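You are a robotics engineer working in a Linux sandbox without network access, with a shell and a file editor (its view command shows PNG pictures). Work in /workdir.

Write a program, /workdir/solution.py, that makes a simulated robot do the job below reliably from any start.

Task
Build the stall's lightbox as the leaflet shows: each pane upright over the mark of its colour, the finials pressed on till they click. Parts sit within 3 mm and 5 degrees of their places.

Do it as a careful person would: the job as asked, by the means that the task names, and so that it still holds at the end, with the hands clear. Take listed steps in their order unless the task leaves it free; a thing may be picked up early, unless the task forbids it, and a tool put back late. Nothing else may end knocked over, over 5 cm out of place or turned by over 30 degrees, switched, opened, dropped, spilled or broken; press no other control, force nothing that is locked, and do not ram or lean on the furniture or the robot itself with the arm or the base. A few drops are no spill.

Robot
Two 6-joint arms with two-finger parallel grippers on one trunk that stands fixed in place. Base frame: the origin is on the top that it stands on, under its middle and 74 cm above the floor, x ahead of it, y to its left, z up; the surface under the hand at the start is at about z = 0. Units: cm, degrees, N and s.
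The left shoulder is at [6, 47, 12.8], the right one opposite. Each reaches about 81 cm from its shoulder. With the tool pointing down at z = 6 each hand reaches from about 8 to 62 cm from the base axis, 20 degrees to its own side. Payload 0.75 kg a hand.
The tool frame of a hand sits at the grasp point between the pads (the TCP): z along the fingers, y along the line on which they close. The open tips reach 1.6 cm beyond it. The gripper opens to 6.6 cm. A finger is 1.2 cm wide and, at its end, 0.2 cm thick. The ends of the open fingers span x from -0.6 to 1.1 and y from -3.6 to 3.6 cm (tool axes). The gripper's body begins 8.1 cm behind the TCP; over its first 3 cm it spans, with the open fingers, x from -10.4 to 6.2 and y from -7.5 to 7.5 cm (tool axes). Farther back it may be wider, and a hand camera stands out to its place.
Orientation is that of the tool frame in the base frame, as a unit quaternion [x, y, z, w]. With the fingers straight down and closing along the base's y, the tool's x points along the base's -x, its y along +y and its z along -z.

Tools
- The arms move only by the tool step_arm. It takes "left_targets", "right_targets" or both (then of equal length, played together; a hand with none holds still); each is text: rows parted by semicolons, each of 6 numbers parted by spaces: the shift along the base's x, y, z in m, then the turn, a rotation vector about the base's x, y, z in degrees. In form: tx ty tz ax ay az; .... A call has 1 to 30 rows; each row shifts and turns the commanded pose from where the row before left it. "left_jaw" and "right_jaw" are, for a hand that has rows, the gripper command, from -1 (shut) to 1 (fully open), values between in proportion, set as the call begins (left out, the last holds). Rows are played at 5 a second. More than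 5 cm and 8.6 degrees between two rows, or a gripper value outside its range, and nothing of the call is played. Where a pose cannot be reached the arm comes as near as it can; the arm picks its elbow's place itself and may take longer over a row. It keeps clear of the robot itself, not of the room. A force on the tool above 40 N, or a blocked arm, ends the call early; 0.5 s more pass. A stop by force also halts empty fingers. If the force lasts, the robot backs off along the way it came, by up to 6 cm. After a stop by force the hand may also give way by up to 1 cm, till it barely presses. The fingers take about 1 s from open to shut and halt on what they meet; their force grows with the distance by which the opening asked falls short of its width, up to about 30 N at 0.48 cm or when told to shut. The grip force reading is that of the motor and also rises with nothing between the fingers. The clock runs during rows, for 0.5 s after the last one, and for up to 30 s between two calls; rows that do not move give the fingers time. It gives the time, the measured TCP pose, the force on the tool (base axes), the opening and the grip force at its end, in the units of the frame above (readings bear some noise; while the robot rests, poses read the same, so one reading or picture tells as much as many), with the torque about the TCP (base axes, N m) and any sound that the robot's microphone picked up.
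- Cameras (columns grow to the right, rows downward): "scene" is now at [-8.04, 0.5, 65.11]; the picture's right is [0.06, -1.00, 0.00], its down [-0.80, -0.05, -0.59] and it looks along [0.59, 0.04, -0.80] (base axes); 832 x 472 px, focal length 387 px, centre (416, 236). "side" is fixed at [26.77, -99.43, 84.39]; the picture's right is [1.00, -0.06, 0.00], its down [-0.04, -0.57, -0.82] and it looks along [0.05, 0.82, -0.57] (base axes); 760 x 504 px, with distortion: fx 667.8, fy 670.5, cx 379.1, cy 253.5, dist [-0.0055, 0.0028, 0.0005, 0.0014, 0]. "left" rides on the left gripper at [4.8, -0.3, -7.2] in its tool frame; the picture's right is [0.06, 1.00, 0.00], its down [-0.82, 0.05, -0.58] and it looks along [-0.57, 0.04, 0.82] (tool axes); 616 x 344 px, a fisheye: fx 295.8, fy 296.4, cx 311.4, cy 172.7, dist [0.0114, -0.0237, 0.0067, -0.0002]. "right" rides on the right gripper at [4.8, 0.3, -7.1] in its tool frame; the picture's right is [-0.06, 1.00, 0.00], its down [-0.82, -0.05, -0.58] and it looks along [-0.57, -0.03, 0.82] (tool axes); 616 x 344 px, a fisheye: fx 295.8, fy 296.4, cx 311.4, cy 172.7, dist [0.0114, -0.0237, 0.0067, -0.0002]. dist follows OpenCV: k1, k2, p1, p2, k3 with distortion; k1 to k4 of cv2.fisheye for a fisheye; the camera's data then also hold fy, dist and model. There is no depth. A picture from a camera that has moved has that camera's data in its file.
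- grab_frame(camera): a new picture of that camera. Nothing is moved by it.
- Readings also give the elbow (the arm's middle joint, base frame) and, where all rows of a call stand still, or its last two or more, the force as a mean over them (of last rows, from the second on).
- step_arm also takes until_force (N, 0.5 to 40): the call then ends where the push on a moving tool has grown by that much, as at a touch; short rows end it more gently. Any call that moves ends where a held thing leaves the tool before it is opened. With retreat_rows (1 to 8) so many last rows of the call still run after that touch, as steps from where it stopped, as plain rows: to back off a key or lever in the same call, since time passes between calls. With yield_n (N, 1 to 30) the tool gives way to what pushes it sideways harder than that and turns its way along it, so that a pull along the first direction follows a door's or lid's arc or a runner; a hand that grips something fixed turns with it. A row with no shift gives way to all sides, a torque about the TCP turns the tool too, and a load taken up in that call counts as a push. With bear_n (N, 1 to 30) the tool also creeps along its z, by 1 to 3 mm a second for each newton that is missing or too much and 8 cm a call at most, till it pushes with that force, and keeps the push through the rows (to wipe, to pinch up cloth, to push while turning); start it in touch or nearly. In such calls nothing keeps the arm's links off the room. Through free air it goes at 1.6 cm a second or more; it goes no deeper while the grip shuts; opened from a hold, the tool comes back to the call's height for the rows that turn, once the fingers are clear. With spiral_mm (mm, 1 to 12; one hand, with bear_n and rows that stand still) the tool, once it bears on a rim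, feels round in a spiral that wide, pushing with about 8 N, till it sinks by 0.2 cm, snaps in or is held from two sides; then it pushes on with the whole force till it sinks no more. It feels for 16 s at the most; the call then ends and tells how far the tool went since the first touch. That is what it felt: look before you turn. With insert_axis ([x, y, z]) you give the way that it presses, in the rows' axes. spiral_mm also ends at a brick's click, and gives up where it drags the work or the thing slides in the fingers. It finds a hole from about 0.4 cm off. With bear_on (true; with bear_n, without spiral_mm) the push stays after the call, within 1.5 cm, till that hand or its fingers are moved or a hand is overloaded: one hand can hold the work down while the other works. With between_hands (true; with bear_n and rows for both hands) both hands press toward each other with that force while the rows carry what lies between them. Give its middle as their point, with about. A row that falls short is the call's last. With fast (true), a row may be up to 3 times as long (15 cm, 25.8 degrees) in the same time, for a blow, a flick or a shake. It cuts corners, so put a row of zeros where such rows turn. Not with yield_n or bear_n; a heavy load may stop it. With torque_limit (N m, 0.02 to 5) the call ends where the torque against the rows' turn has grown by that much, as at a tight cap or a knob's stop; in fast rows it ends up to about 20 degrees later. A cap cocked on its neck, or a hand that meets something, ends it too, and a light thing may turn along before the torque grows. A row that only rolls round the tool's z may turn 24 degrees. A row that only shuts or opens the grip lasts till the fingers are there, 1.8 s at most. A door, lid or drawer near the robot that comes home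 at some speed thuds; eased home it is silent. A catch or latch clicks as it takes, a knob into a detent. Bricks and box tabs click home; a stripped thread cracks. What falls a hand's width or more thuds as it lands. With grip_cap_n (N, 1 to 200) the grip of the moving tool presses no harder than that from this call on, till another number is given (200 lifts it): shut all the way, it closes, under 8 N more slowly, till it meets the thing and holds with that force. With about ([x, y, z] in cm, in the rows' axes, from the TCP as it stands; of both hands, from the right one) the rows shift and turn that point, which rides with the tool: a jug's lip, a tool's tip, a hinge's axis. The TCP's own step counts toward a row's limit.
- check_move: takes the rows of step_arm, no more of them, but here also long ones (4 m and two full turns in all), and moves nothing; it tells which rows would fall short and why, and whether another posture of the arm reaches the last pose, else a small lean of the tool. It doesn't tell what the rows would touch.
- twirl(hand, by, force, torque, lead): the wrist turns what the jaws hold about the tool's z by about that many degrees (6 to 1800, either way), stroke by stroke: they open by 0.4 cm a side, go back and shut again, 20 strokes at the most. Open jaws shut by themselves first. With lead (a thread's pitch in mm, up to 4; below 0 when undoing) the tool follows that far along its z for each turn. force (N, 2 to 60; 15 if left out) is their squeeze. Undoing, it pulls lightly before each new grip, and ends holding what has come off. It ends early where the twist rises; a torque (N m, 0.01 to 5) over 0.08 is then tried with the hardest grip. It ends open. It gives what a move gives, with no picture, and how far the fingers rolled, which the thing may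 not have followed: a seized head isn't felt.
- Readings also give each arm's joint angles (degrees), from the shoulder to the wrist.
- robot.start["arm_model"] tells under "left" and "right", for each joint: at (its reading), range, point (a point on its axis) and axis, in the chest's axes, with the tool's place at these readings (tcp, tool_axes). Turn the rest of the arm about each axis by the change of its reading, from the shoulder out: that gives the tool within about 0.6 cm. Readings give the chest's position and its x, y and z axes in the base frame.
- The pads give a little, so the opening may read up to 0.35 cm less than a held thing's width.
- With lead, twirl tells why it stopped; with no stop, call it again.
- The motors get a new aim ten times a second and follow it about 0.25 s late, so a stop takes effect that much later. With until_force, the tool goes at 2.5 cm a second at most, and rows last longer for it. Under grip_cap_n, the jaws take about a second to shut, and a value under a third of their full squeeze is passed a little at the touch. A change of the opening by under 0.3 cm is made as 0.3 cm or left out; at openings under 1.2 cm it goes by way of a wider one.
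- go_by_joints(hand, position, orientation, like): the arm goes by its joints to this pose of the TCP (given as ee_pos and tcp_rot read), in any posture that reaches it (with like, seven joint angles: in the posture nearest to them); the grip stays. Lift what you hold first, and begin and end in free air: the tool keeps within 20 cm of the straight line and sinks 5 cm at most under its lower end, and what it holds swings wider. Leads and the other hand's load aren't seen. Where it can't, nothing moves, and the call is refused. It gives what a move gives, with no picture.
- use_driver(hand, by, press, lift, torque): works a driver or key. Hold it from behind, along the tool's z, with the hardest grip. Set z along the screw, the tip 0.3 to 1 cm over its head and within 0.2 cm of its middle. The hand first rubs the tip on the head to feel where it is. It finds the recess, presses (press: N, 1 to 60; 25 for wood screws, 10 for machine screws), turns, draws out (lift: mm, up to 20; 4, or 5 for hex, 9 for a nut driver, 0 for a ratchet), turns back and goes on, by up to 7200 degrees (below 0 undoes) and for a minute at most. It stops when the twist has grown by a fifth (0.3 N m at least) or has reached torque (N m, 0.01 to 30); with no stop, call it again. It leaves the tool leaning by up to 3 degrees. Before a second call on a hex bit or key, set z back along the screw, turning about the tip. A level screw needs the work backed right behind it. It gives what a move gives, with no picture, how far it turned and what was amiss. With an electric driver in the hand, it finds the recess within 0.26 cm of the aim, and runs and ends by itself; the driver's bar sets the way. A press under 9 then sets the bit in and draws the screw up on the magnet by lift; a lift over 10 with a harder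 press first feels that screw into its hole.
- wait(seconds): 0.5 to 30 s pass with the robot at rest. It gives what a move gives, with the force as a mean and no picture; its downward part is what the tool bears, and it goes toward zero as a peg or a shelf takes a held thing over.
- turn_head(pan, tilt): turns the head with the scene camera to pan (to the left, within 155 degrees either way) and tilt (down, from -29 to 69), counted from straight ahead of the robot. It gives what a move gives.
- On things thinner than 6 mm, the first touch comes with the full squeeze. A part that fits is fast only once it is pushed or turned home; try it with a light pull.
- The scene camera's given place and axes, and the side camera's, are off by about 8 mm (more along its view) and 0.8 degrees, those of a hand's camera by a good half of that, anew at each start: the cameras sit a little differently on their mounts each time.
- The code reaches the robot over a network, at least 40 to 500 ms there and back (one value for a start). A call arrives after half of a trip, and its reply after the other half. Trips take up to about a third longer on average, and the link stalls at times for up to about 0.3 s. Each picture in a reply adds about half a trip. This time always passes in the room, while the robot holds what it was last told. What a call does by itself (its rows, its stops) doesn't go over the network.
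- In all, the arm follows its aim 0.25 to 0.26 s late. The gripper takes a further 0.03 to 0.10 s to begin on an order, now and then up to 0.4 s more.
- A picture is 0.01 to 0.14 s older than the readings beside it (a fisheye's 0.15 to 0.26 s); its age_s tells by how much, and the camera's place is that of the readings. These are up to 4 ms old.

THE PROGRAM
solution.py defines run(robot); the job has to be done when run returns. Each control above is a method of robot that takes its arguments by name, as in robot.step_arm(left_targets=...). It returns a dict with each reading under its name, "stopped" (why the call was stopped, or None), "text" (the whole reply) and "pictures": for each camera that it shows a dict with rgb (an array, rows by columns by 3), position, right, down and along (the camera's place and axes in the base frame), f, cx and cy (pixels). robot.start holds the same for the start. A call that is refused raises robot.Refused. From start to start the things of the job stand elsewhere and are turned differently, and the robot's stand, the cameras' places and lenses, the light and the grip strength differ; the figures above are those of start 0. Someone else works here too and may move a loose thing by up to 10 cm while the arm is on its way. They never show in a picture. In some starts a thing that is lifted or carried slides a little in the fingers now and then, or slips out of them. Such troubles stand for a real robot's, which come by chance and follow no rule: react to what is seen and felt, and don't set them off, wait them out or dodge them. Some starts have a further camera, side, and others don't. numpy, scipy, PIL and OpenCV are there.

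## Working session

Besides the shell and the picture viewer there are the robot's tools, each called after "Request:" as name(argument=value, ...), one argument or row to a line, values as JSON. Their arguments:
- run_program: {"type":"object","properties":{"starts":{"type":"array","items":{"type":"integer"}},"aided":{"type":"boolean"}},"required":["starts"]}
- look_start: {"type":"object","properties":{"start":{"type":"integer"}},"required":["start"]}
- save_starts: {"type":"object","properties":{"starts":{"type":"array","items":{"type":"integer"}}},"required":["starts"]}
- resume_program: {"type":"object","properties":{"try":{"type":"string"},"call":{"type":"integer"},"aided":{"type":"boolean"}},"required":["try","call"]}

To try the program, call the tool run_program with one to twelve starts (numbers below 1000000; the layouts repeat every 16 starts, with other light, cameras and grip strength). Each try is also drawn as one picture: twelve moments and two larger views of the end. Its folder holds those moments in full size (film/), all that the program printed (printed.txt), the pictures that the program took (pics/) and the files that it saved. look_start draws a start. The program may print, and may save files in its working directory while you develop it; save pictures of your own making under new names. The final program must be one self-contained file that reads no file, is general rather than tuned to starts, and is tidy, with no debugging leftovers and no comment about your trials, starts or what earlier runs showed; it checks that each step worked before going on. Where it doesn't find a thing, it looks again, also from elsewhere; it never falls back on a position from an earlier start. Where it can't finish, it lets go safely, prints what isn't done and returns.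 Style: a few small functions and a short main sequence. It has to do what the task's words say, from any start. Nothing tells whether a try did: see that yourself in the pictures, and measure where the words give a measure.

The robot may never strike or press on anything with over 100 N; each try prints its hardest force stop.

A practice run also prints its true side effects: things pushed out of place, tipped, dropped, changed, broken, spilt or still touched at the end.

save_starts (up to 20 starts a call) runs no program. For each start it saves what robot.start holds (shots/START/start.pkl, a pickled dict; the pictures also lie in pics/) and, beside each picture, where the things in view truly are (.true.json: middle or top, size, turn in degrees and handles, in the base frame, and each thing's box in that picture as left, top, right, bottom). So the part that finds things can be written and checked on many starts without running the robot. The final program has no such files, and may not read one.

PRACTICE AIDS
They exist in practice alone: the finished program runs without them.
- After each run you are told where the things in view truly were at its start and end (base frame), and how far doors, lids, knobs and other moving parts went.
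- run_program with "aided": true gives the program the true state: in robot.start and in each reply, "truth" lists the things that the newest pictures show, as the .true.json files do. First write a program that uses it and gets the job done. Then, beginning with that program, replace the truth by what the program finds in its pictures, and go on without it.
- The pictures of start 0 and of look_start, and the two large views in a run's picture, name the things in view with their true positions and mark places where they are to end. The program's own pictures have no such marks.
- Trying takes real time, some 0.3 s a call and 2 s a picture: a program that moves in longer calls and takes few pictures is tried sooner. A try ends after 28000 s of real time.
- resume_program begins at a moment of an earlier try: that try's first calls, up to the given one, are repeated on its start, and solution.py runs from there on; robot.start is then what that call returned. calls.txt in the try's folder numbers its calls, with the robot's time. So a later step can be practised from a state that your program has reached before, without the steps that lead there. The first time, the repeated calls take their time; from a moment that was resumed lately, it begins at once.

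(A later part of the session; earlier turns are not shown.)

```bash
cd /workdir; cat src/e_bench.py; cat src/f_survey.py
```

```text
# ---------------------------------------------------------------- the workbench

MARGIN = 2.5
# Parts are carried low over the board where that can be done.
OVER_BOARD = block(14, 35, 0, 27, (-4, 0))


class Bench:
    """Both arms and all that is known of the things round them."""

    def __init__(self, robot):
        self.robot = robot
        self.arms = [Arm(robot, name) for name in SIDES]
        self.arms[0].partner, self.arms[1].partner = self.arms[::-1]
        self.plinth, self.parts, self.lost, self.fixtures = Plinth(), [], [], [UNKNOWN]
        self.head, self.snags = np.eye(4), []
        self.random = np.random.default_rng(0)

    def body(self, arm, q=None):
        """The arm's spheres as rows of x, y, z and radius."""
        centres, radii = arm.balls(arm.q if q is None else q)
        return np.c_[centres.reshape(-1, 3), np.tile(radii, len(centres))]

    def building(self, *but):
        return Building([part for part in self.parts if part.placed and part not in but])

    def clicks(self):
        """How many snap joints have been heard to close and not to open again."""
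        return sum(arm.clicks for arm in self.arms)

    def loose(self):
        return [part for part in self.parts if not part.placed]

    def others(self, but):
        return [self.plinth] + [part for part in self.parts if part is not but]

    def lose(self, part, what):
        """Forgets where a part is, so that it is looked for anew."""
        self.parts.remove(part)
        self.lost.append(part)
        raise Trouble('the %s %s' % (part, what))

    def obstacles(self, *but):
        parts = [box for part in self.parts if part not in but for box in part.boxes()]
        return FLOOR + FURNITURE + [(self.arms[0].foot() @ MAST[0], MAST[1])] + self.fixtures + parts

    def room(self, arm, postures, boxes, gap=None, load=None, balls=None, margin=0.0):
        """For each posture, the distance from the arm and its load to the nearest box or sphere, or to its own pedestal.

        The margin swells all of the arm but its fingers.
        """
        if len(postures) > 60:
            return np.concatenate([self.room(arm, postures[k:k + 60], boxes, gap, load, balls, margin)
                                   for k in range(0, len(postures), 60)])
        centres, radii = arm.balls(postures, gap, load)
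        radii = radii + margin * (radii >= 1.5)
        free = box_distance(centres, boxes).min(2)
        free[:, ARM_BALLS:] = np.minimum(free[:, ARM_BALLS:], box_distance(centres[:, ARM_BALLS:], [arm.pedestal()])[..., 0])
        if balls is not None:
            free = np.minimum(free, (cdist(centres.reshape(-1, 3), balls[:, :3]) - balls[:, 3] - 1.5).min(1).reshape(free.shape))
        return (free - radii).min(1)

    def apart(self, arm, postures, other_postures, gap):
        """The least distance between the arm and its partner, each in any of its postures."""
        (a, radii), (b, _) = arm.balls(postures, gap), arm.partner.balls(other_postures, gap)
        return min((cdist(p, r) - radii - radii[:, None]).min() for p in a for r in b)

    def route(self, arm, goal, bounds=None):
        """Corners of a way from the arm's aim to a posture that keeps clear of everything, or None.

        With a box as its bounds, the held part strays no farther from that than it is at either end.
        """
        if slack(goal) < 0:
            return None
        boxes, balls = self.obstacles(arm.held), self.body(arm.partner)
        load = arm.held.balls(arm.grip) if arm.held else None
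        ends = np.array([arm.aim, goal])
        at_ends, tips = self.room(arm, ends, boxes, load=load, balls=balls), arm.tool(ends)[:, :3, 3]

        def straying(way):
            return box_distance(apply(arm.tool(way) @ arm.grip, [BLOCKS[arm.held.kind][0][0][:3, 3]])[:, 0], [bounds]).max() if bounds else 0

        def free(a, b):
            way = np.linspace(a, b, int((np.abs(b - a) * [1, 1, 1, 0.4, 0.4, 0.25]).sum() / 3) + 3)
            if slack(way).min() < min(slack(arm.aim), 0) - 0.5 or straying(way) > max(straying(ends), 0) + 1:
                return False
            for part in (way[len(way) // 2::5], way):
                near_end = at_ends - 0.3 + 0.2 * cdist(arm.tool(part)[:, :3, 3], tips)
                if (self.room(arm, part, boxes, load=load, balls=balls) < np.minimum(near_end.min(1), MARGIN)).any():
                    return False
            return True

        def length(way):
            return (np.abs(np.diff(way, axis=0)) * [1, 1, 1, 0.6, 0.6, 0.6]).max(1).sum()

        if free(*ends):
            return [goal]
        trees = [[ends[:1]], [ends[1:]]]
        for attempt in range(500):
            own, far = trees[attempt % 2], trees[1 - attempt % 2]
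            way = own[self.random.integers(len(own)) // 2]
            toward = way[-1] + self.random.uniform(0, 0.7) * (far[0][0] - way[-1]) * self.random.uniform(0, 1, 6)
            via = toward + self.random.normal([0, -5, 0, 0, 0, 0], [7, 9, 12, 10, 12, 10]) * self.random.uniform(0.4, 2)
            via = np.clip(via, JOINT_RANGE[:, 0] + [3, 3, 12, 3, 3, 3], JOINT_RANGE[:, 1] - 3)
            if free(way[-1], via):
                own.append(np.vstack([way, via]))
                for back in sorted(far, key=lambda w: length(np.vstack([w, via])))[:3]:
                    if free(via, back[-1]):
                        whole = list(np.vstack([own[-1], back[::-1]])[::1 - 2 * (attempt % 2)])
                        for k in range(len(whole) - 2, 0, -1):
                            if free(whole[k - 1], whole[k + 1]):
                                del whole[k]
                        return whole[1:]
        return None

    def make_way(self, arm, postures):
        """Parks the other arm if it stands near any of these postures."""
        load = arm.held.balls(arm.grip) if arm.held else None
        if self.room(arm, postures, [block(1, 1, -99, -98)], OPEN, load, self.body(arm.partner)).min() < 2:
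            self.park(arm.partner)

    def travel(self, arm, goal, **options):
        way = arm.held and self.route(arm, goal, OVER_BOARD) or self.route(arm, goal)
        if way is None and not arm.partner.held and not self.parked(arm.partner):
            self.park(arm.partner)
            way = self.route(arm, goal)
        if way is None:
            raise Trouble('no free way for the %s arm' % arm.name)
        arm.follow(way, **options)

    def rest_posture(self, arm):
        return joints(arm.side, shift(30, 47 * arm.side, 28) @ DOWN)

    def parked(self, arm):
        return np.abs(arm.aim - self.rest_posture(arm)).max() < 2

    def park(self, arm):
        if not self.parked(arm):
            way = self.route(arm, self.rest_posture(arm))
            if way is None:
                raise Trouble('the %s arm cannot get clear' % arm.name)
            arm.follow(way, opening=None if arm.held else OPEN)

    def look(self, arm):
        """A picture of the arm's camera."""
        picture = self.robot.grab_frame(camera=arm.name)['pictures'][arm.name]
        view = View(picture, arm.tool() @ arm.mount(), np.r_[[0.25] * 3, [0.6] * 3], arm)
        view.balls = self.body(arm.partner)
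        view.cover_fingers(arm.mount(), arm.gap)
        if arm.gap > OPEN - 0.2:
            arm.open_view = copy.copy(view)
        return view

    def align(self, view):
        """Shifts a view till what has been built stands out best in it."""
        building, loose = self.building(), self.loose()
        if sum(len(points) for points, _, _ in outline(view, building, loose)) > 60:
            search([view], building, loose, np.eye(3, 6) * 0.35, (0.4, 0.25))
            view.pose = inv(building.pose) @ view.pose

    def visible(self, arm, postures, points, boxes):
        """Which share of the points the camera of an open hand would see from each posture."""
        view, shares = copy.copy(arm.open_view), []
        view.balls = self.body(arm.partner)
        for view.pose in arm.tool(postures) @ arm.mount():
            shares.append(view.shows(points, boxes).mean())
        return np.array(shares)

    def overview(self):
        """A picture of the scene camera, its pose fitted to the plinth once that is known."""
        picture = self.robot.grab_frame(camera='scene')['pictures']['scene']
        view = View(picture, self.head @ camera_pose(picture), np.r_[0.8, 0.8, 0.8, 0.8, 0.8, 0.8])
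        view.balls = np.vstack([self.body(arm) for arm in self.arms])
        return view

    def viewpoints(self, arm, target, distances, elevations, aside=10):
        """Postures in which the arm's camera looks at a point and the arm is clear of things."""
        stands = np.array([turn(0, -90 - e) @ shift(z=-d) @ turn(2, roll) @ turn(0, -aside)
                           for e in elevations for d in distances for roll in range(0, 360, 45)])
        cameras = shift(*target) @ turn(2, np.arange(0, 360, 12.0))[:, None] @ stands
        q = arm.posture(cameras.reshape(-1, 4, 4) @ inv(arm.mount()))
        q = q[slack(q) > 4]
        return q[self.room(arm, q, self.obstacles(), OPEN) > 2] if len(q) else q

    def look_at(self, points, direction, distances, arms):
        """A picture of these points from about this direction, by the one of these arms that sees them best."""
        target, boxes = points.mean(0), [box for part in self.parts for box in part.boxes()]
        elevations, options = np.minimum(90 - angle(direction, Z) + np.array([-12, 0, 12]), 85), []
        for arm in (arm for arm in arms if not arm.held):
            q = self.viewpoints(arm, target, distances, elevations, 14)
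            rays = (arm.tool(q) @ arm.mount())[:, :3, 3] - target
            cost = (norm(rays, axis=1) / 15 + angle(rays, direction) / 25 + 2 / slack(q) + np.abs(q - arm.aim).max(1) / 200
                    - 4 * self.visible(arm, q, points, boxes) + self.random.uniform(0, 0.3, len(q)))
            options += [(c, arm, posture) for c, posture in zip(cost, q)]
        for _, arm, posture in sorted(options, key=lambda option: option[0])[:6]:
            with contextlib.suppress(Trouble):
                self.make_way(arm, posture[None])
                self.travel(arm, posture, opening=OPEN)
                return self.look(arm)
        raise Trouble('no camera gets a view of the spot')

    def inspect(self, points, direction, distances):
        """A list with a picture of these points, its pose fitted to what has been built; empty if none is to be had."""
        try:
            view = self.look_at(points, direction, distances, self.arms)
        except Trouble:
            return []
        self.align(view)
        adjust([view], [self.building()], self.loose())
        return [view]


# ---------------------------------------------------------------- finding things

def patches(view, paint, z, step=0.25, extent=(30, 60)):
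    """Connected patches of a paint, as seen on level z: an array of x and y for each, largest first."""
    cells = grid(step, *extent, 0) + [0, 0, z]
    pixels = view.pixels(cells)
    mask = (sample(view.painted(paint), pixels) > 0.5) & view.frames(pixels)
    count, labels = cv2.connectedComponents(np.uint8(mask).reshape(2 * int(extent[0] / step) + 1, -1))
    return sorted((cells[labels.ravel() == k, :2] for k in range(1, count)), key=len, reverse=True)


def square_pose(patch):
    """Pose of the smallest rectangle round a patch, turned by at most 45 degrees."""
    centre, _, yaw = cv2.minAreaRect(np.float32(patch))
    return shift(*centre) @ turn(2, (yaw + 45) % 90 - 45)


def find_plinth(bench):
    """Sets the plinth's frame from a scene picture; False if that does not show it."""
    view = bench.overview()
    view.pose, view.spread = shift(-35) @ view.pose, FIXED
    candidates = []
    for patch in patches(view, 'red', PLINTH_TOP)[:5]:
        plinth = Plinth()
        plinth.pose, plinth.spread = square_pose(patch), np.r_[2, 2, 2, 0.01, 0.01, 5]
        search([view], plinth, [], np.vstack([np.diag([1.2, 1.2, 0, 0, 0, 2]), np.r_[1.5 * view.pose[:3, 2], 0, 0, 0]]), (0.5, 0.3, 0.25))
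        adjust([view], [plinth], reaches=(3, 2))
        candidates.append(plinth)
    best = max(candidates, key=lambda p: p.support, default=None)
    if best is None or best.fit < 0.4:
        return False
    bench.head = inv(best.pose) @ shift(-35)
    # What lifts the plinth off the table is the camera's error along its view, which the arms do not share.
    for arm in bench.arms:
        arm.base = inv(shift(*-view.pose[:3, 2] * best.pose[2, 3] / view.pose[2, 2]) @ best.pose) @ shift(-35)
    return True


def sight_plinth(bench, view):
    """Keeps a camera pose that was fitted to the plinth, for the calibration of its arm."""
    if bench.plinth.support > 60 and bench.plinth.fit > 0.6:
        view.arm.sightings.append((view.arm.q, view.pose, view.doubt))
        calibrate(view.arm)
        return True
    return False


def sight_fingers(arm, view):
    own = copy.copy(view)
    own.pose, own.spread, own.balls, own.fingers = np.eye(4), FIXED, np.zeros((0, 4)), 0 * view.fingers
    tips = Fingertips(inv(arm.nominal_mount), arm.gap)
    search([own], tips, [], np.diag([0.5, 0.5, 1, 0, 0, 0]), (0.3, 0.2, 0.12))
    adjust([own], [tips], reaches=(8, 4, 2))
    if tips.fit > 0.7:
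        arm.finger_sightings = [(tips.pose, tips.doubt)]


def calibrate_on_plinth(bench, arm):
    """Shows the plinth to the arm's camera from postures that differ widely, and returns these views."""
    options = bench.viewpoints(arm, (0, 0, PLINTH_TOP), (26, 29, 32), (45, 55, 65, 75), 14)
    options = options[bench.room(arm, options, FLOOR, balls=bench.body(arm.partner)) > 5]
    been, views = [arm.aim], []
    for _ in range(8):
        apart = cdist(options * [2, 1, 1, 1, 1, 1], np.array(been) * [2, 1, 1, 1, 1, 1])
        been.append(options[(np.minimum(apart.min(1), 70) - 0.3 * apart[:, -1]).argmax() if been[1:] else apart.argmin()])
        bench.travel(arm, been[-1])
        view = bench.look(arm)
        seems = Plinth()
        search([view], seems, [], np.diag([1.5, 1.5, 0, 0, 0, 2]), (0.5, 0.4, 0.3))
        view.pose, view.spread = inv(seems.pose) @ view.pose, np.r_[1, 1, 1, 3, 3, 3]
        adjust([view], [bench.plinth], reaches=(8, 5, 3, 2))
        sight_fingers(arm, view)
        if sight_plinth(bench, view):
            views.append(view)
        if len(views) >= 4 and arm.finger_sightings:
            return views
    raise Trouble('the %s camera could not be calibrated' % arm.name)


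def tour(bench):
    """Pictures of all the room in which parts may lie."""
    views = []
    for side in (1, -1):
        for x, y, z, slant in ((-13, 10, 1, 0.3), (-12, 27, 1, 0.3), (3, 28, 2, 0.2), (4, 26, 7, 0.9)):
            direction = np.array([-slant, 0, 1]) + bench.random.normal(0, 0.1, 3)
            views += bench.inspect(grid(4, 8, 12, 0) + [x, side * y, z], direction, (27, 32))
    for arm in bench.arms:
        bench.park(arm)
    return views + [bench.overview()]


def retrace(bench):
    """Pictures of where the parts that were lost were last seen, and of the ground there."""
    views = []
    for part, aside in itertools.product(bench.lost, (-0.5, 0.5)):
        below = grid(4, 8, 8, 0) + part.middle * [1, 1, 0] + 2 * Z
        views += bench.inspect(np.vstack([below, cuboid(part.boxes()[0])]), np.array([-0.4, aside, 1]), (25, 30))
    return views


def read_marks(views):
    """The colour of the mark on each side of the plinth."""
    seen = []
    for Q in QUARTERS:
        points = apply(Q, grid(1, 0, 2, 0) + [6.59, 0, PLINTH_TOP])
        seen.append(np.median(np.vstack([sample(v.rgb, v.pixels(points))[v.shows(points)] for v in views]), axis=0))
    return min(itertools.permutations(COLOURS),
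               key=lambda order: norm(np.diff(np.log(np.divide(seen, [PAINTS[colour][1][2] for colour in order])))))


# Points in a part that show one paint from most sides; the first is looked for first.
SIGNS = {
    'roof': [((0, 0, 4.2), 'brass')] + [((x, y, 0.6), 'red') for x in (-6.6, 0, 6.6) for y in (-6.6, 6.6)],
    'pane': [((0, y, z), None) for z in (11.9, 7, 2.6) for y in (-4.6, 4.6)],
    'post': [((x, x, z), 'wood') for z in (8, 4, 13) for x in (-0.5, 0.5)] + [((0, 0, 15), 'brass')],
    'candle': [((0, 0, 5.5), 'flame')],
    'finial': [((0, 0, 1.2), 'brass')],
}
# Points beside a part that do not show that paint.
BESIDE = {
    'roof': [(x, y, 0.6) for x, y in ((-9, 0), (9, 0), (0, -9), (0, 9))],
    'pane': [(0, y, z) for y, z in ((-6, 11), (6, 11), (-6, 5), (6, 5), (-3, 13.7), (3, 13.7))],
    'post': [(x, y, 8) for x, y in ((-2, 0), (2, 0), (0, -2), (0, 2))],
    'candle': [(x, y, 5.5) for x, y in ((-1.5, 0), (1.5, 0), (0, -1.5), (0, 1.5))],
    'finial': [(0, -2, 1.2), (0, 2, 1.2), (0, 0, -1), (0, 0, 3.4)],
}
KIT = [('roof', None, 1)] + [('pane', colour, 1) for colour in COLOURS] + [('post', None, 4), ('finial', None, 4), ('candle', None, 1)]
SURE, LIKELY = 0.78, 0.6


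def merit(part):
    return (part.standing + part.fit / 2) * min(1, part.support / (20 if part.kind == 'finial' else 45))


def lying(kind):
    return shift(z=WIDTH[kind] / 2) @ turn(1, 90)


def ground(points, others):
    """The height of the table, the board, the plinth or the lightbox's roof at each point."""
    slabs = FLOOR + [box for other in others if other.placed for box in other.boxes() if box[1][0] > 7]
    return np.max([(np.abs(points - T[:3, 3]) < half)[:, :2].all(1) * (T[2, 3] + half[2]) for T, half in slabs], axis=0)


def paint_at(views, points, paint):
    """How well the views that frame each point agree that it has this paint."""
    total, count = 0, 2
    for view in views:
        pixels = view.pixels(points)
        weight = view.frames(pixels)
        total, count = total + weight * sample(view.painted(paint, 1.5), pixels), count + weight
    return total / count


def sharpest(views, points, boxes, count=5):
    """The views that show these points largest."""
    size = [view.shows(points, boxes).mean() * view.focal[0] / norm(points.mean(0) - view.eye) for view in views]
    return [views[k] for k in np.argsort(size)[::-1][:count] if size[k] > 0]


def without(view, boxes):
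    """The view with these boxes masked out."""
    view = copy.copy(view)
    view.fingers = view.fingers.copy()
    for T, half in boxes:
        corners = cuboid((T, half + 0.3))
        if angle(corners - view.eye, view.pose[:3, 2]).max() < 75:
            cv2.fillConvexPoly(view.fingers, cv2.convexHull(np.int32(view.pixels(corners))), 1)
    return view


def hunches(views, kind, colour, others):
    """Where the paint suggests such a part: for each of the likeliest spots, the poses that it may have there."""
    signs = [(np.array(point, float), paint or colour) for point, paint in SIGNS[kind]]
    cells, poses = grid(0.5, 32, 52, 0) - 11 * X, []
    cells = cells[box_distance(cells + 2 * Z, FURNITURE[1:]).min(1) > 0.5]
    cells[:, 2] = ground(cells, others)
    taken = [box for other in others for box in other.boxes()]
    views = [without(view, taken) for view in views]
    for attitude in [np.eye(4)] + [lying(kind)] * (kind not in ('roof', 'pane')):
        anchor = apply(attitude, signs[0][0])
        spots = cells[box_distance(cells + anchor[2] * Z, taken).min(1) > 0.4]
        spots = spots[np.argsort(-paint_at(views, spots + anchor[2] * Z, signs[0][1]))[:800]]
        yaws = np.arange(0, 360, 15.0 if signs[1:] else 30.0 if attitude[2, 2] < 0.5 else 360)
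        poses.append((nudge(np.c_[spots, 0 * spots])[:, None] @ turn(2, yaws) @ shift(*-anchor[:2]) @ attitude).reshape(-1, 4, 4))
    poses = np.vstack(poses)
    score = np.mean([paint_at(views, apply(poses, [point])[:, 0], paint) for point, paint in signs], axis=0)
    score -= 0.7 * np.mean([paint_at(views, apply(poses, [point])[:, 0], signs[len(signs) // 2][1]) for point in BESIDE[kind]], axis=0)
    middles = apply(poses, [np.mean([point for point, _ in signs], axis=0)])[:, 0]
    score[box_distance(middles * [1, 1, 0] + 2 * Z, FURNITURE[1:]).min(1) < 1] = 0
    for _ in range(6):
        best = score.argmax()
        if score[best] < 0.05:
            return
        yield poses[best]
        score[norm(middles - middles[best], axis=1) < 1.8] = 0


def rim(inset):
    """Points round a pane, so far inside its edges, counted from its middle."""
    points = grid(0.5, 0, 1, 1)
    return points[np.abs(points).max(1) == 1] * (np.array(PANE_SIZE) / 2 - inset)


def fallen_panes(views, colour):
    """Poses in which the paint suggests that a pane lies or leans, at whatever slant."""
    cells, random = grid(1, 32, 52, 3) + [-11, 0, 3.5], np.random.default_rng(0)
    paint = paint_at(views, cells, colour)
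    for _ in range(3):
        best = cells[np.argsort(-paint)[:300]]
        apart = cdist(best, best)
        spot = np.median(best[apart[(apart < 8).sum(1).argmax()] < 12], axis=0)
        paint[norm(cells - spot, axis=1) < 9] = 0
        near = sharpest(views, spot + grid(5, 5, 5, 0), [], 8)
        poses = nudge(np.c_[random.normal(spot, 2, (8000, 3)), Rotation.random(8000, random).as_rotvec(degrees=True)])
        for size in 0.8 ** np.arange(12) if near else ():
            poses[:, 2, 3] -= np.minimum(apply(poses, rim(0))[..., 2].min(1), 0)
            inside, outside = (paint_at(near, apply(poses, rim(inset)), colour).mean(1) for inset in (0.3 + size, -0.3 - size))
            poses = poses[np.argsort(outside - inside)[:int(4 + 200 * size)]]
            poses = np.vstack([poses, random.choice(poses, 2000) @ nudge(random.normal(0, size, (2000, 6)) * [1, 1, 1, 10, 10, 10])])
        yield poses[0] @ inv(PANE_MIDDLE)


def variants(kind, pose, others):
    """Poses that are easily taken for this one."""
    if kind in ('roof', 'pane'):
        return [pose]
    if kind == 'post':
        return pose @ turn(2, np.arange(-30, 60, 15.0))
    sign = np.array(SIGNS[kind][0][0], float)
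    spot = apply(pose, sign)[None] * [1, 1, 0]
    spot = shift(*spot[0, :2], ground(spot, others)[0])
    lies = turn(2, np.arange(0, 360, 30.0)) @ shift(-sign[2]) @ lying(kind)
    return spot @ np.vstack([lies, [np.eye(4)]])


def swings(part, sizes):
    """Shifts of these sizes along x, y and z, and turns round them about the part's middle."""
    lever = part.pose[:3, 3] - part.middle
    return np.block([[np.eye(3), np.zeros((3, 3))], [np.cross(np.radians(np.eye(3)), lever), np.eye(3)]]) * np.c_[sizes]


def pin_down(views, kind, colour, pose, others):
    """The part that fits the views best near this pose; `standing` tells how well it stands out."""
    trials = [Part(kind, T, colour) for T in variants(kind, pose, others)]
    corners = np.vstack([cuboid(box) for box in trials[-1].boxes()])
    views = sharpest(views, corners, [box for other in others for box in other.boxes()])
    shifts = nudge(np.pad(grid(0.25, 1, 1, 0), ((0, 0), (0, 3))))
    for part in trials:
        scores = contrast(views, part, others, shifts @ part.pose, 0.3)
        part.pose, part.standing = shifts[scores.argmax()] @ part.pose, scores.max()
    trials = sorted(trials, key=lambda part: -part.standing)[:3]
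    for part in trials:
        rise, tilt = (0.4, 4) if part.fallen else {'candle': (0.2, 7), 'roof': (0.2, 3)}.get(kind, (0.06, 3))
        part.spread = np.r_[0.4, 0.4, rise, tilt, tilt, 10]
        search(views, part, others, swings(part, part.spread), (0.5, 0.3, 0.2))
        adjust([copy.copy(view) for view in views], [part], others, (4, 2))
        part.standing = contrast(views, part, others, part.pose[None], 0.3)[0]
    return max(trials, key=merit)


def find(bench, views, kind, colour):
    """The likeliest part of this kind that is not yet known, or None."""
    others = bench.others(None)
    found = [pin_down(views, kind, colour, part.pose, others) for part in bench.lost if (part.kind, part.colour) == (kind, colour)]
    for pose in itertools.chain(hunches(views, kind, colour, others), fallen_panes(views, colour) if colour else ()):
        part = pin_down(views, kind, colour, pose, others)
        if box_distance(part.middle, [box for other in others for box in other.boxes()]).min() > 0.15:
            found.append(part)
            if merit(part) > SURE:
                break
    return max(found, key=merit, default=None)


def stripes(view, post, others):
    """For each face of a post: 1 if the view shows a groove on it, as a brass or a dark band, -1 if it is plain, else 0."""
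    verdicts, boxes = np.zeros(4), [box for other in others for box in other.boxes()]
    heights = np.arange(3.5, 14, 0.5)
    spine = apply(post.pose, np.outer(heights, Z))
    if norm(spine.mean(0) - view.eye) > 32 or view.shows(spine, boxes).mean() < 0.3:
        return verdicts
    seems = Part('post', post.pose)
    search([view], seems, others, np.diag([0.3, 0.3, 0, 0, 0, 0]), (0.4, 0.25))
    for k, face in enumerate(seems.pose @ QUARTERS):
        points = apply(face, [[0.8, y, z] for z in heights for y in np.linspace(-0.6, 0.6, 9)])
        rows = view.shows(points, boxes).reshape(-1, 9).all(1)
        if abs(heading(apply(inv(face), view.eye))) < 42 and rows.sum() > 4:
            rgb = np.log(sample(view.rgb, view.pixels(points)).reshape(-1, 9, 3)[rows] + 0.02)
            across = np.median([rgb[..., 2] - rgb[..., 0], rgb[..., 0]], axis=1)
            dips = np.minimum(across[:, :3].max(1), across[:, -3:].max(1)) - across[:, 3:6].min(1)
            verdicts[k] = 1 * (dips > [0.6, 1.2]).any() - 1 * (np.ptp(across[:, 1:-1], axis=1).max() < 0.3)
    return verdicts


def grooved(views, post, others):
    """For each face of a post: 1 if the views tell that it has a groove, -1 if the face opposite has, else 0."""
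    votes = sum((stripes(view, post, others) for view in views), np.zeros(4))
    return np.sign(votes - np.roll(votes, 2))


def find_grooves(bench, views, post):
    """Looks at a post's faces till it is known which two have the grooves, and turns its frame to match."""
    others = bench.others(post)
    for attempt in range(8):
        seems = pin_down(views, 'post', None, post.pose, others)
        post.pose = seems.pose if merit(seems) > LIKELY else post.pose
        verdicts = grooved(views, post, others)
        if verdicts.all():
            post.pose = post.pose @ QUARTERS[(verdicts + np.roll(verdicts, -1)).argmax()]
            post.examined = True
            return
        faces = (post.pose @ QUARTERS)[verdicts == 0]
        in_sight = faces[:, :3, 0] @ unit(np.array([-20, 0, 40]) - post.pose[:3, 3])
        face = faces[np.argmax(in_sight + attempt * bench.random.random(len(faces)))]
        aside = 0.25 * np.sign(face[0, 1]) * (-1) ** (attempt + 1)
        views += bench.inspect(apply(face, grid(1, 0, 0, 4) + [1, 0, 10]), face[:3, :3] @ [1, aside, 0.8], (17, 21, 25))
    raise Trouble('the grooves of a post cannot be made out')


def caption(views, pose, others):
    """How much darker a pane with this pose is where its caption belongs than in the plain strip over that."""
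    strips = apply(pose @ np.array([shift(z=2.1), shift(z=3.2)]), grid(0.2, 0, 2, 0.3))
    boxes = [box for other in others for box in other.boxes()]
    return sum(np.diff(np.log(sample(view.rgb, view.pixels(strips)).mean((1, 2)) + 0.02))[0]
               * view.shows(np.vstack(strips), boxes).all() for view in views)


def find_foot(bench, views, pane):
    """Takes a close look at a fallen pane, and turns its frame so that its caption is at its foot."""
    corners, others, normal = cuboid(pane.boxes()[0]), bench.others(pane), pane.pose[:3, 0] * np.sign(pane.pose[2, 0])
    for aside in (-0.6, 0.6):
        views += bench.inspect(corners, normal + [-0.4, aside, 0.5], (19, 23, 27))
    seems = pin_down(views, 'pane', pane.colour, pane.pose, others)
    pose = seems.pose if merit(seems) > LIKELY else pane.pose
    near = sharpest(views, corners, [box for other in others for box in other.boxes()])
    pane.pose = max(pose, pose @ shift(z=PANE_SIZE[2]) @ turn(0, 180), key=lambda T: caption(near, T, others))
    pane.examined = True


def take_stock(bench):
    """Looks for the parts whose whereabouts are not known."""
    def missing():
        return [(kind, colour) for kind, colour, count in KIT
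                for _ in range(count - sum((part.kind, part.colour) == (kind, colour) for part in bench.parts))]

    views = []
    for look_round, enough in ((retrace, SURE), (tour, LIKELY)):
        views += look_round(bench) if missing() else []
        for kind, colour in missing() if views else []:
            part = find(bench, views, kind, colour)
            if part and merit(part) < SURE:
                views += bench.inspect(cuboid(part.boxes()[0]), np.array([-0.7, 0, 1]), (24, 29))
                part = find(bench, views, kind, colour)
            if part and merit(part) > enough:
                bench.parts.append(part)
    if missing():
        raise Trouble('the %s cannot be found' % Part(missing()[0][0], None, missing()[0][1]))
    bench.lost = []
    if bench.fixtures[0] is UNKNOWN:
        bench.fixtures = [box for part in bench.parts for box in part.holder()]
    for post in [part for part in bench.parts if part.kind == 'post' and not part.examined]:
        find_grooves(bench, views, post)
    for pane in [part for part in bench.parts if part.fallen and not part.examined and not any(arm.held for arm in bench.arms)]:
        find_foot(bench, views, pane)
```

```bash
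cd /workdir; cat src/b_arm.py; nproc
```

```text
# ---------------------------------------------------------------- the arms

SIDES = {'left': 1, 'right': -1}
SHOULDER = (6.0, 47.0, 12.8)
CRANK, UPPER_ARM, FOREARM, HAND = 5.955, 30.0, 30.0, 20.0
JOINT_RANGE = np.array([[-100, 120], [-70, 66], [22, 165], [-165, 165], [16, 121], [-168, 168]])
# By how many degrees each joint lags behind its aim.
FRICTION = np.array([0.33, 0.68, 0.45, 0.2, 0.12, 0.28])
# The largest miss of the tool, as a shift and a turn, that is put down to its sag.
LEARNABLE = np.r_[[0.8] * 3, [1.5] * 3]
OPEN, PAD = 6.6, 0.35
# Spheres (x, y, z, radius) that cover the links.
UPPER_ARM_BALLS = np.array([[1.5, 0, z, 4.5] for z in (10, 17, 24, 30)])
FOREARM_BALLS = np.array([[0, 0, z, 3.8] for z in (0, 5, 10, 15, 20, 25)])
ARM_BALLS = len(UPPER_ARM_BALLS) + len(FOREARM_BALLS)
# The same in the tool frame: rail, motor and wrist, camera, bracket.
HAND_BALLS = np.array([[x, y, -9.9, 1.9] for x in (-1.3, 1.3) for y in (-5.7, -3, 0, 3, 5.7)]
                      + [[0, 0, z, 3.8] for z in (-13, -16.5, -20)]
                      + [[5.2, 0, -8.2, 1.7], [3.6, 0, -10.5, 1.5], [-4.5, 0, -12.5, 2.4]]
                      + [[-7.9, y, z, 2.6] for y in (-0.8, 0.8) for z in (-10.7, -12.6)])
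# The same for one finger, with y counted from its pad.
FINGER_BALLS = np.array([[0, 0.15, 1.1, 0.5], [0, 0.3, 0.3, 0.6], [0.3, 0.5, -0.8, 0.7], [-0.3, 0.5, -0.8, 0.7],
                         [0.6, 0.8, -2.2, 0.9], [-0.6, 0.8, -2.2, 0.9], [1.1, 1.2, -4, 1.2],
                         [-1.1, 1.2, -4, 1.2], [1.3, 1.6, -6.4, 1.7], [-1.3, 1.6, -6.4, 1.7]]) + [PAD, 0, 0, 0]
# How far joint zeros, the camera's mount and the arm's foot may be off.
CALIBRATION_SPREAD = np.r_[1.2, 1, 1, 2.5, 1.5, 1.5, [0.5] * 3, [0.5] * 3, 2, 1.5, 0.2, 0.3, 0.3, 1]


def links(side, q):
    """Poses of the shoulder, the elbow and the tool in the base frame, for one or many postures."""
    q = np.moveaxis(np.asarray(q, float), -1, 0)
    shoulder = shift(SHOULDER[0], side * SHOULDER[1], SHOULDER[2]) @ turn(2, -side * q[0]) @ turn(1, q[1])
    elbow = shoulder @ shift(CRANK, 0, UPPER_ARM) @ turn(1, q[2])
    wrist = elbow @ shift(z=FOREARM) @ turn(2, -side * q[3]) @ turn(1, q[4]) @ turn(2, -side * q[5])
    return shoulder, elbow, wrist @ shift(z=HAND)


def joints(side, T):
    """The elbow-up postures for tool poses in the base frame; NaN where they are out of reach."""
    w = T[..., :3, 3] - HAND * T[..., :3, 2] - np.multiply(SHOULDER, (1, side, 1))
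    x, y, z = np.moveaxis(w, -1, 0)
    upper, kink = np.hypot(CRANK, UPPER_ARM), np.arctan2(CRANK, UPPER_ARM)
    cos = (x * x + y * y + z * z - upper ** 2 - FOREARM ** 2) / (2 * upper * FOREARM)
    bend = np.arccos(np.where(np.abs(cos) <= 1, cos, np.nan))
    swing = np.arctan2(y, x)
    lean = np.arctan2(np.hypot(x, y), z) - np.arctan2(FOREARM * np.sin(bend), upper + FOREARM * cos)
    W = turn(1, -np.degrees(lean + bend)) @ turn(2, -np.degrees(swing)) @ T
    return np.degrees(np.stack([-side * swing, lean - kink, bend + kink, -side * np.arctan2(W[..., 1, 2], W[..., 0, 2]),
                                np.arccos(np.clip(W[..., 2, 2], -1, 1)),
                                -side * np.arctan2(W[..., 2, 1], -W[..., 2, 0])], -1))


def slack(q):
    """Degrees left to the nearest joint limit; those of a nearly straight elbow give little reach and count less.

    The wrist also has to keep off the axis round which the shoulder swings.
    """
    spare = np.minimum((q - JOINT_RANGE[:, 0]) * [1, 1, 0.3, 1, 1, 1], JOINT_RANGE[:, 1] - q)
    lean, bend = np.radians(q[..., 1]), np.radians(q[..., 2])
    off_axis = UPPER_ARM * np.sin(lean) + CRANK * np.cos(lean) + FOREARM * np.sin(lean + bend)
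    return np.nan_to_num(np.minimum(spare.min(-1), 2 * (off_axis - 8)), nan=-99)


def read_pose(reply, name):
    T = shift(*reply[name + '_ee_pos'])
    T[:3, :3] = Rotation.from_quat(reply[name + '_tcp_rot']).as_matrix()
    return T


def camera_pose(picture):
    T = shift(*picture['position'])
    T[:3, :3] = Rotation.from_matrix(np.column_stack([picture[k] for k in ('right', 'down', 'along')])).as_matrix()
    return T


def hand_balls(gap):
    finger = FINGER_BALLS + [0, gap / 2, 0, 0]
    return np.vstack([finger, finger * [1, -1, 1, 1], HAND_BALLS])


class Arm:
    """One arm: its calibrated kinematics, its commanded and measured joints, and what it holds."""

    def __init__(self, robot, name):
        self.robot, self.name, self.side = robot, name, SIDES[name]
        self.held, self.grip, self.open_view, self.partner = None, None, None, None
        self.at_work, self.clicks = False, 0
        self.read(robot.start)
        self.aim, self.bias, self.base = self.q, np.zeros(6), np.eye(4)
        self.nominal_mount = inv(read_pose(robot.start, name)) @ camera_pose(robot.start['pictures'][name])
        self.error = np.zeros(18)
        self.sightings, self.finger_sightings = [], []

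    def read(self, reply):
        told = np.array(reply[self.name + '_joint angles'])[[0, 1, 3, 4, 5, 6]]
        fine = joints(self.side, read_pose(reply, self.name))
        self.q = fine if np.abs(fine - told).max() < 1 else told
        self.gap = reply[self.name + '_finger_gap']
        self.force, self.torque = np.array(reply[self.name + '_force']), np.array(reply[self.name + '_torque'])
        if self.held:
            self.held.pose = self.tool() @ self.grip

    def foot(self, error=None):
        return nudge((self.error if error is None else error)[12:]) @ self.base

    def pedestal(self):
        return self.foot() @ shift(SHOULDER[0], self.side * SHOULDER[1], 10), np.array([7, 7, 10])

    def mount(self, error=None):
        return self.nominal_mount @ nudge((self.error if error is None else error)[6:12])

    def tool(self, q=None, error=None):
        q, error = self.q if q is None else q, self.error if error is None else error
        return self.foot(error) @ links(self.side, q + error[:6])[2]

    def posture(self, T):
        return joints(self.side, inv(self.foot()) @ T) - self.error[:6]

    def balls(self, q, gap=None, load=None):
        """Centres (postures, n, 3) and radii (n) of spheres that cover the arm and a load."""
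        hand = np.vstack([hand_balls(self.gap if gap is None else gap)] + ([] if load is None else [load]))
        sets, poses = (UPPER_ARM_BALLS, FOREARM_BALLS, hand), links(self.side, np.atleast_2d(q) + self.error[:6])
        centres = [apply(self.foot() @ T, b[:, :3]) for T, b in zip(poses, sets)]
        return np.concatenate(centres, 1), np.vstack(sets)[:, 3]

    def play(self, postures, opening=None, **options):
        """Sends postures as rows, one after the other."""
        if (slack(np.array(postures)) < -3).any():
            raise Trouble('a pose is out of the %s arm\'s reach' % self.name)
        lead_in = np.linspace(self.aim, postures[0], int(np.abs(postures[0] - self.aim).sum() / 4) + 1, endpoint=False)
        plan = np.vstack([lead_in, postures])
        poses = links(self.side, plan)[2]
        rows = [' '.join('%.7f' % v for v in gap_between(a, b) / [100, 100, 100, 1, 1, 1])
                for a, b in zip(poses, poses[1:])]
        if opening is not None:
            options[self.name + '_jaw'] = float(np.clip(2 * opening / OPEN - 1, -1, 1))
        for i in range(0, len(rows), 30):
            try:
                reply = self.robot.step_arm(**{self.name + '_targets': '; '.join(rows[i:i + 30])}, **options)
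            except self.robot.Refused as refusal:
                self.aim = plan[i]
                raise Trouble('a move was refused: %s' % refusal)
            self.read(reply)
            self.partner.read(reply)
            sounds = reply['text'].partition('heard')[2]
            self.clicks += sounds.count('snap') + sounds.count('click') - sounds.count('pop')
            if reply['stopped'] or np.abs(self.q - plan[min(i + 30, len(rows))]).max() > 3 and 'out of reach' in reply['text']:
                self.aim = self.q
                raise Trouble('the %s arm was stopped: %s' % (self.name, reply['stopped'] or 'out of reach'))
        self.aim = np.array(postures[-1], float)

    def follow(self, corners, speed=1.0, **options):
        """Moves through postures along straight lines in joint space, easing in and out."""
        corners = np.vstack([self.aim, corners])
        dense = np.vstack([np.linspace(a, b, 40, endpoint=False) for a, b in zip(corners, corners[1:])] + [corners[-1]])
        T = links(self.side, dense)[2]
        turned = np.degrees(norm(np.diff(T[:, :3, :3], axis=0), axis=(1, 2))) / np.sqrt(2)
        cost = np.max([norm(np.diff(T[:, :3, 3], axis=0), axis=1) / 3.5, turned / 6.4,
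                       np.abs(np.diff(dense, axis=0)).max(1) / 9], axis=0)
        way = np.r_[0, np.cumsum(cost + 1e-9)] / speed
        steps = np.r_[0.5, np.ones(max(0, int(np.ceil(way[-1] - 1)))), 0.5]
        marks = np.cumsum(steps) / steps.sum() * way[-1]
        self.play(np.column_stack([np.interp(marks, way, column) for column in dense.T]), **options)
        lag = 0.7 * FRICTION * np.clip((corners[-1] - corners[-2]) / 2, -1, 1)
        self.bias = gap_between(self.tool(), self.tool(self.aim - lag))

    def creep(self, T, learn=0.6, lean=0 * Z, **options):
        """Moves the tool along a straight line, aiming off by its bias and leading each joint by its friction.

        In free air, `learn` is the share of the miss at the end that is added to the bias.
        In touch with a thing, `lean` is how far past it the tool is aimed all the way.
        """
        start, off = self.tool(), self.bias + np.r_[lean, 0, 0, 0]
        v = gap_between(start, T)
        rows = int(np.ceil(max(2, norm(v[:3]) / 0.8 + 1.5, norm(v[3:]) / 3)))
        shares = np.linspace(0, 1, rows + 1)
        path = self.posture(np.array([moved(moved(start, v * s), off) for s in shares + 0.3 * shares * (1 - shares)]))
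        way = np.clip(np.diff(path, axis=0) * rows / 0.12, -1, 1)
        self.play(path[1:] + FRICTION * way, **options)
        self.bias = self.bias + learn * np.clip(gap_between(self.tool(), T), -LEARNABLE, LEARNABLE)

    def settle(self, T, held=np.eye(4), within=0.07):
        """Creeps till the tool, or a point that rides with it, stands over its goal."""
        for _ in range(4):
            self.creep(T)
            miss = gap_between(self.tool() @ held, T @ held)
            if norm(miss[:3] * [1, 1, 0.5]) < within:
                return

    def jaws(self, opening):
        self.play([self.aim] * int(2 + abs(opening - self.gap)), opening)
2
```

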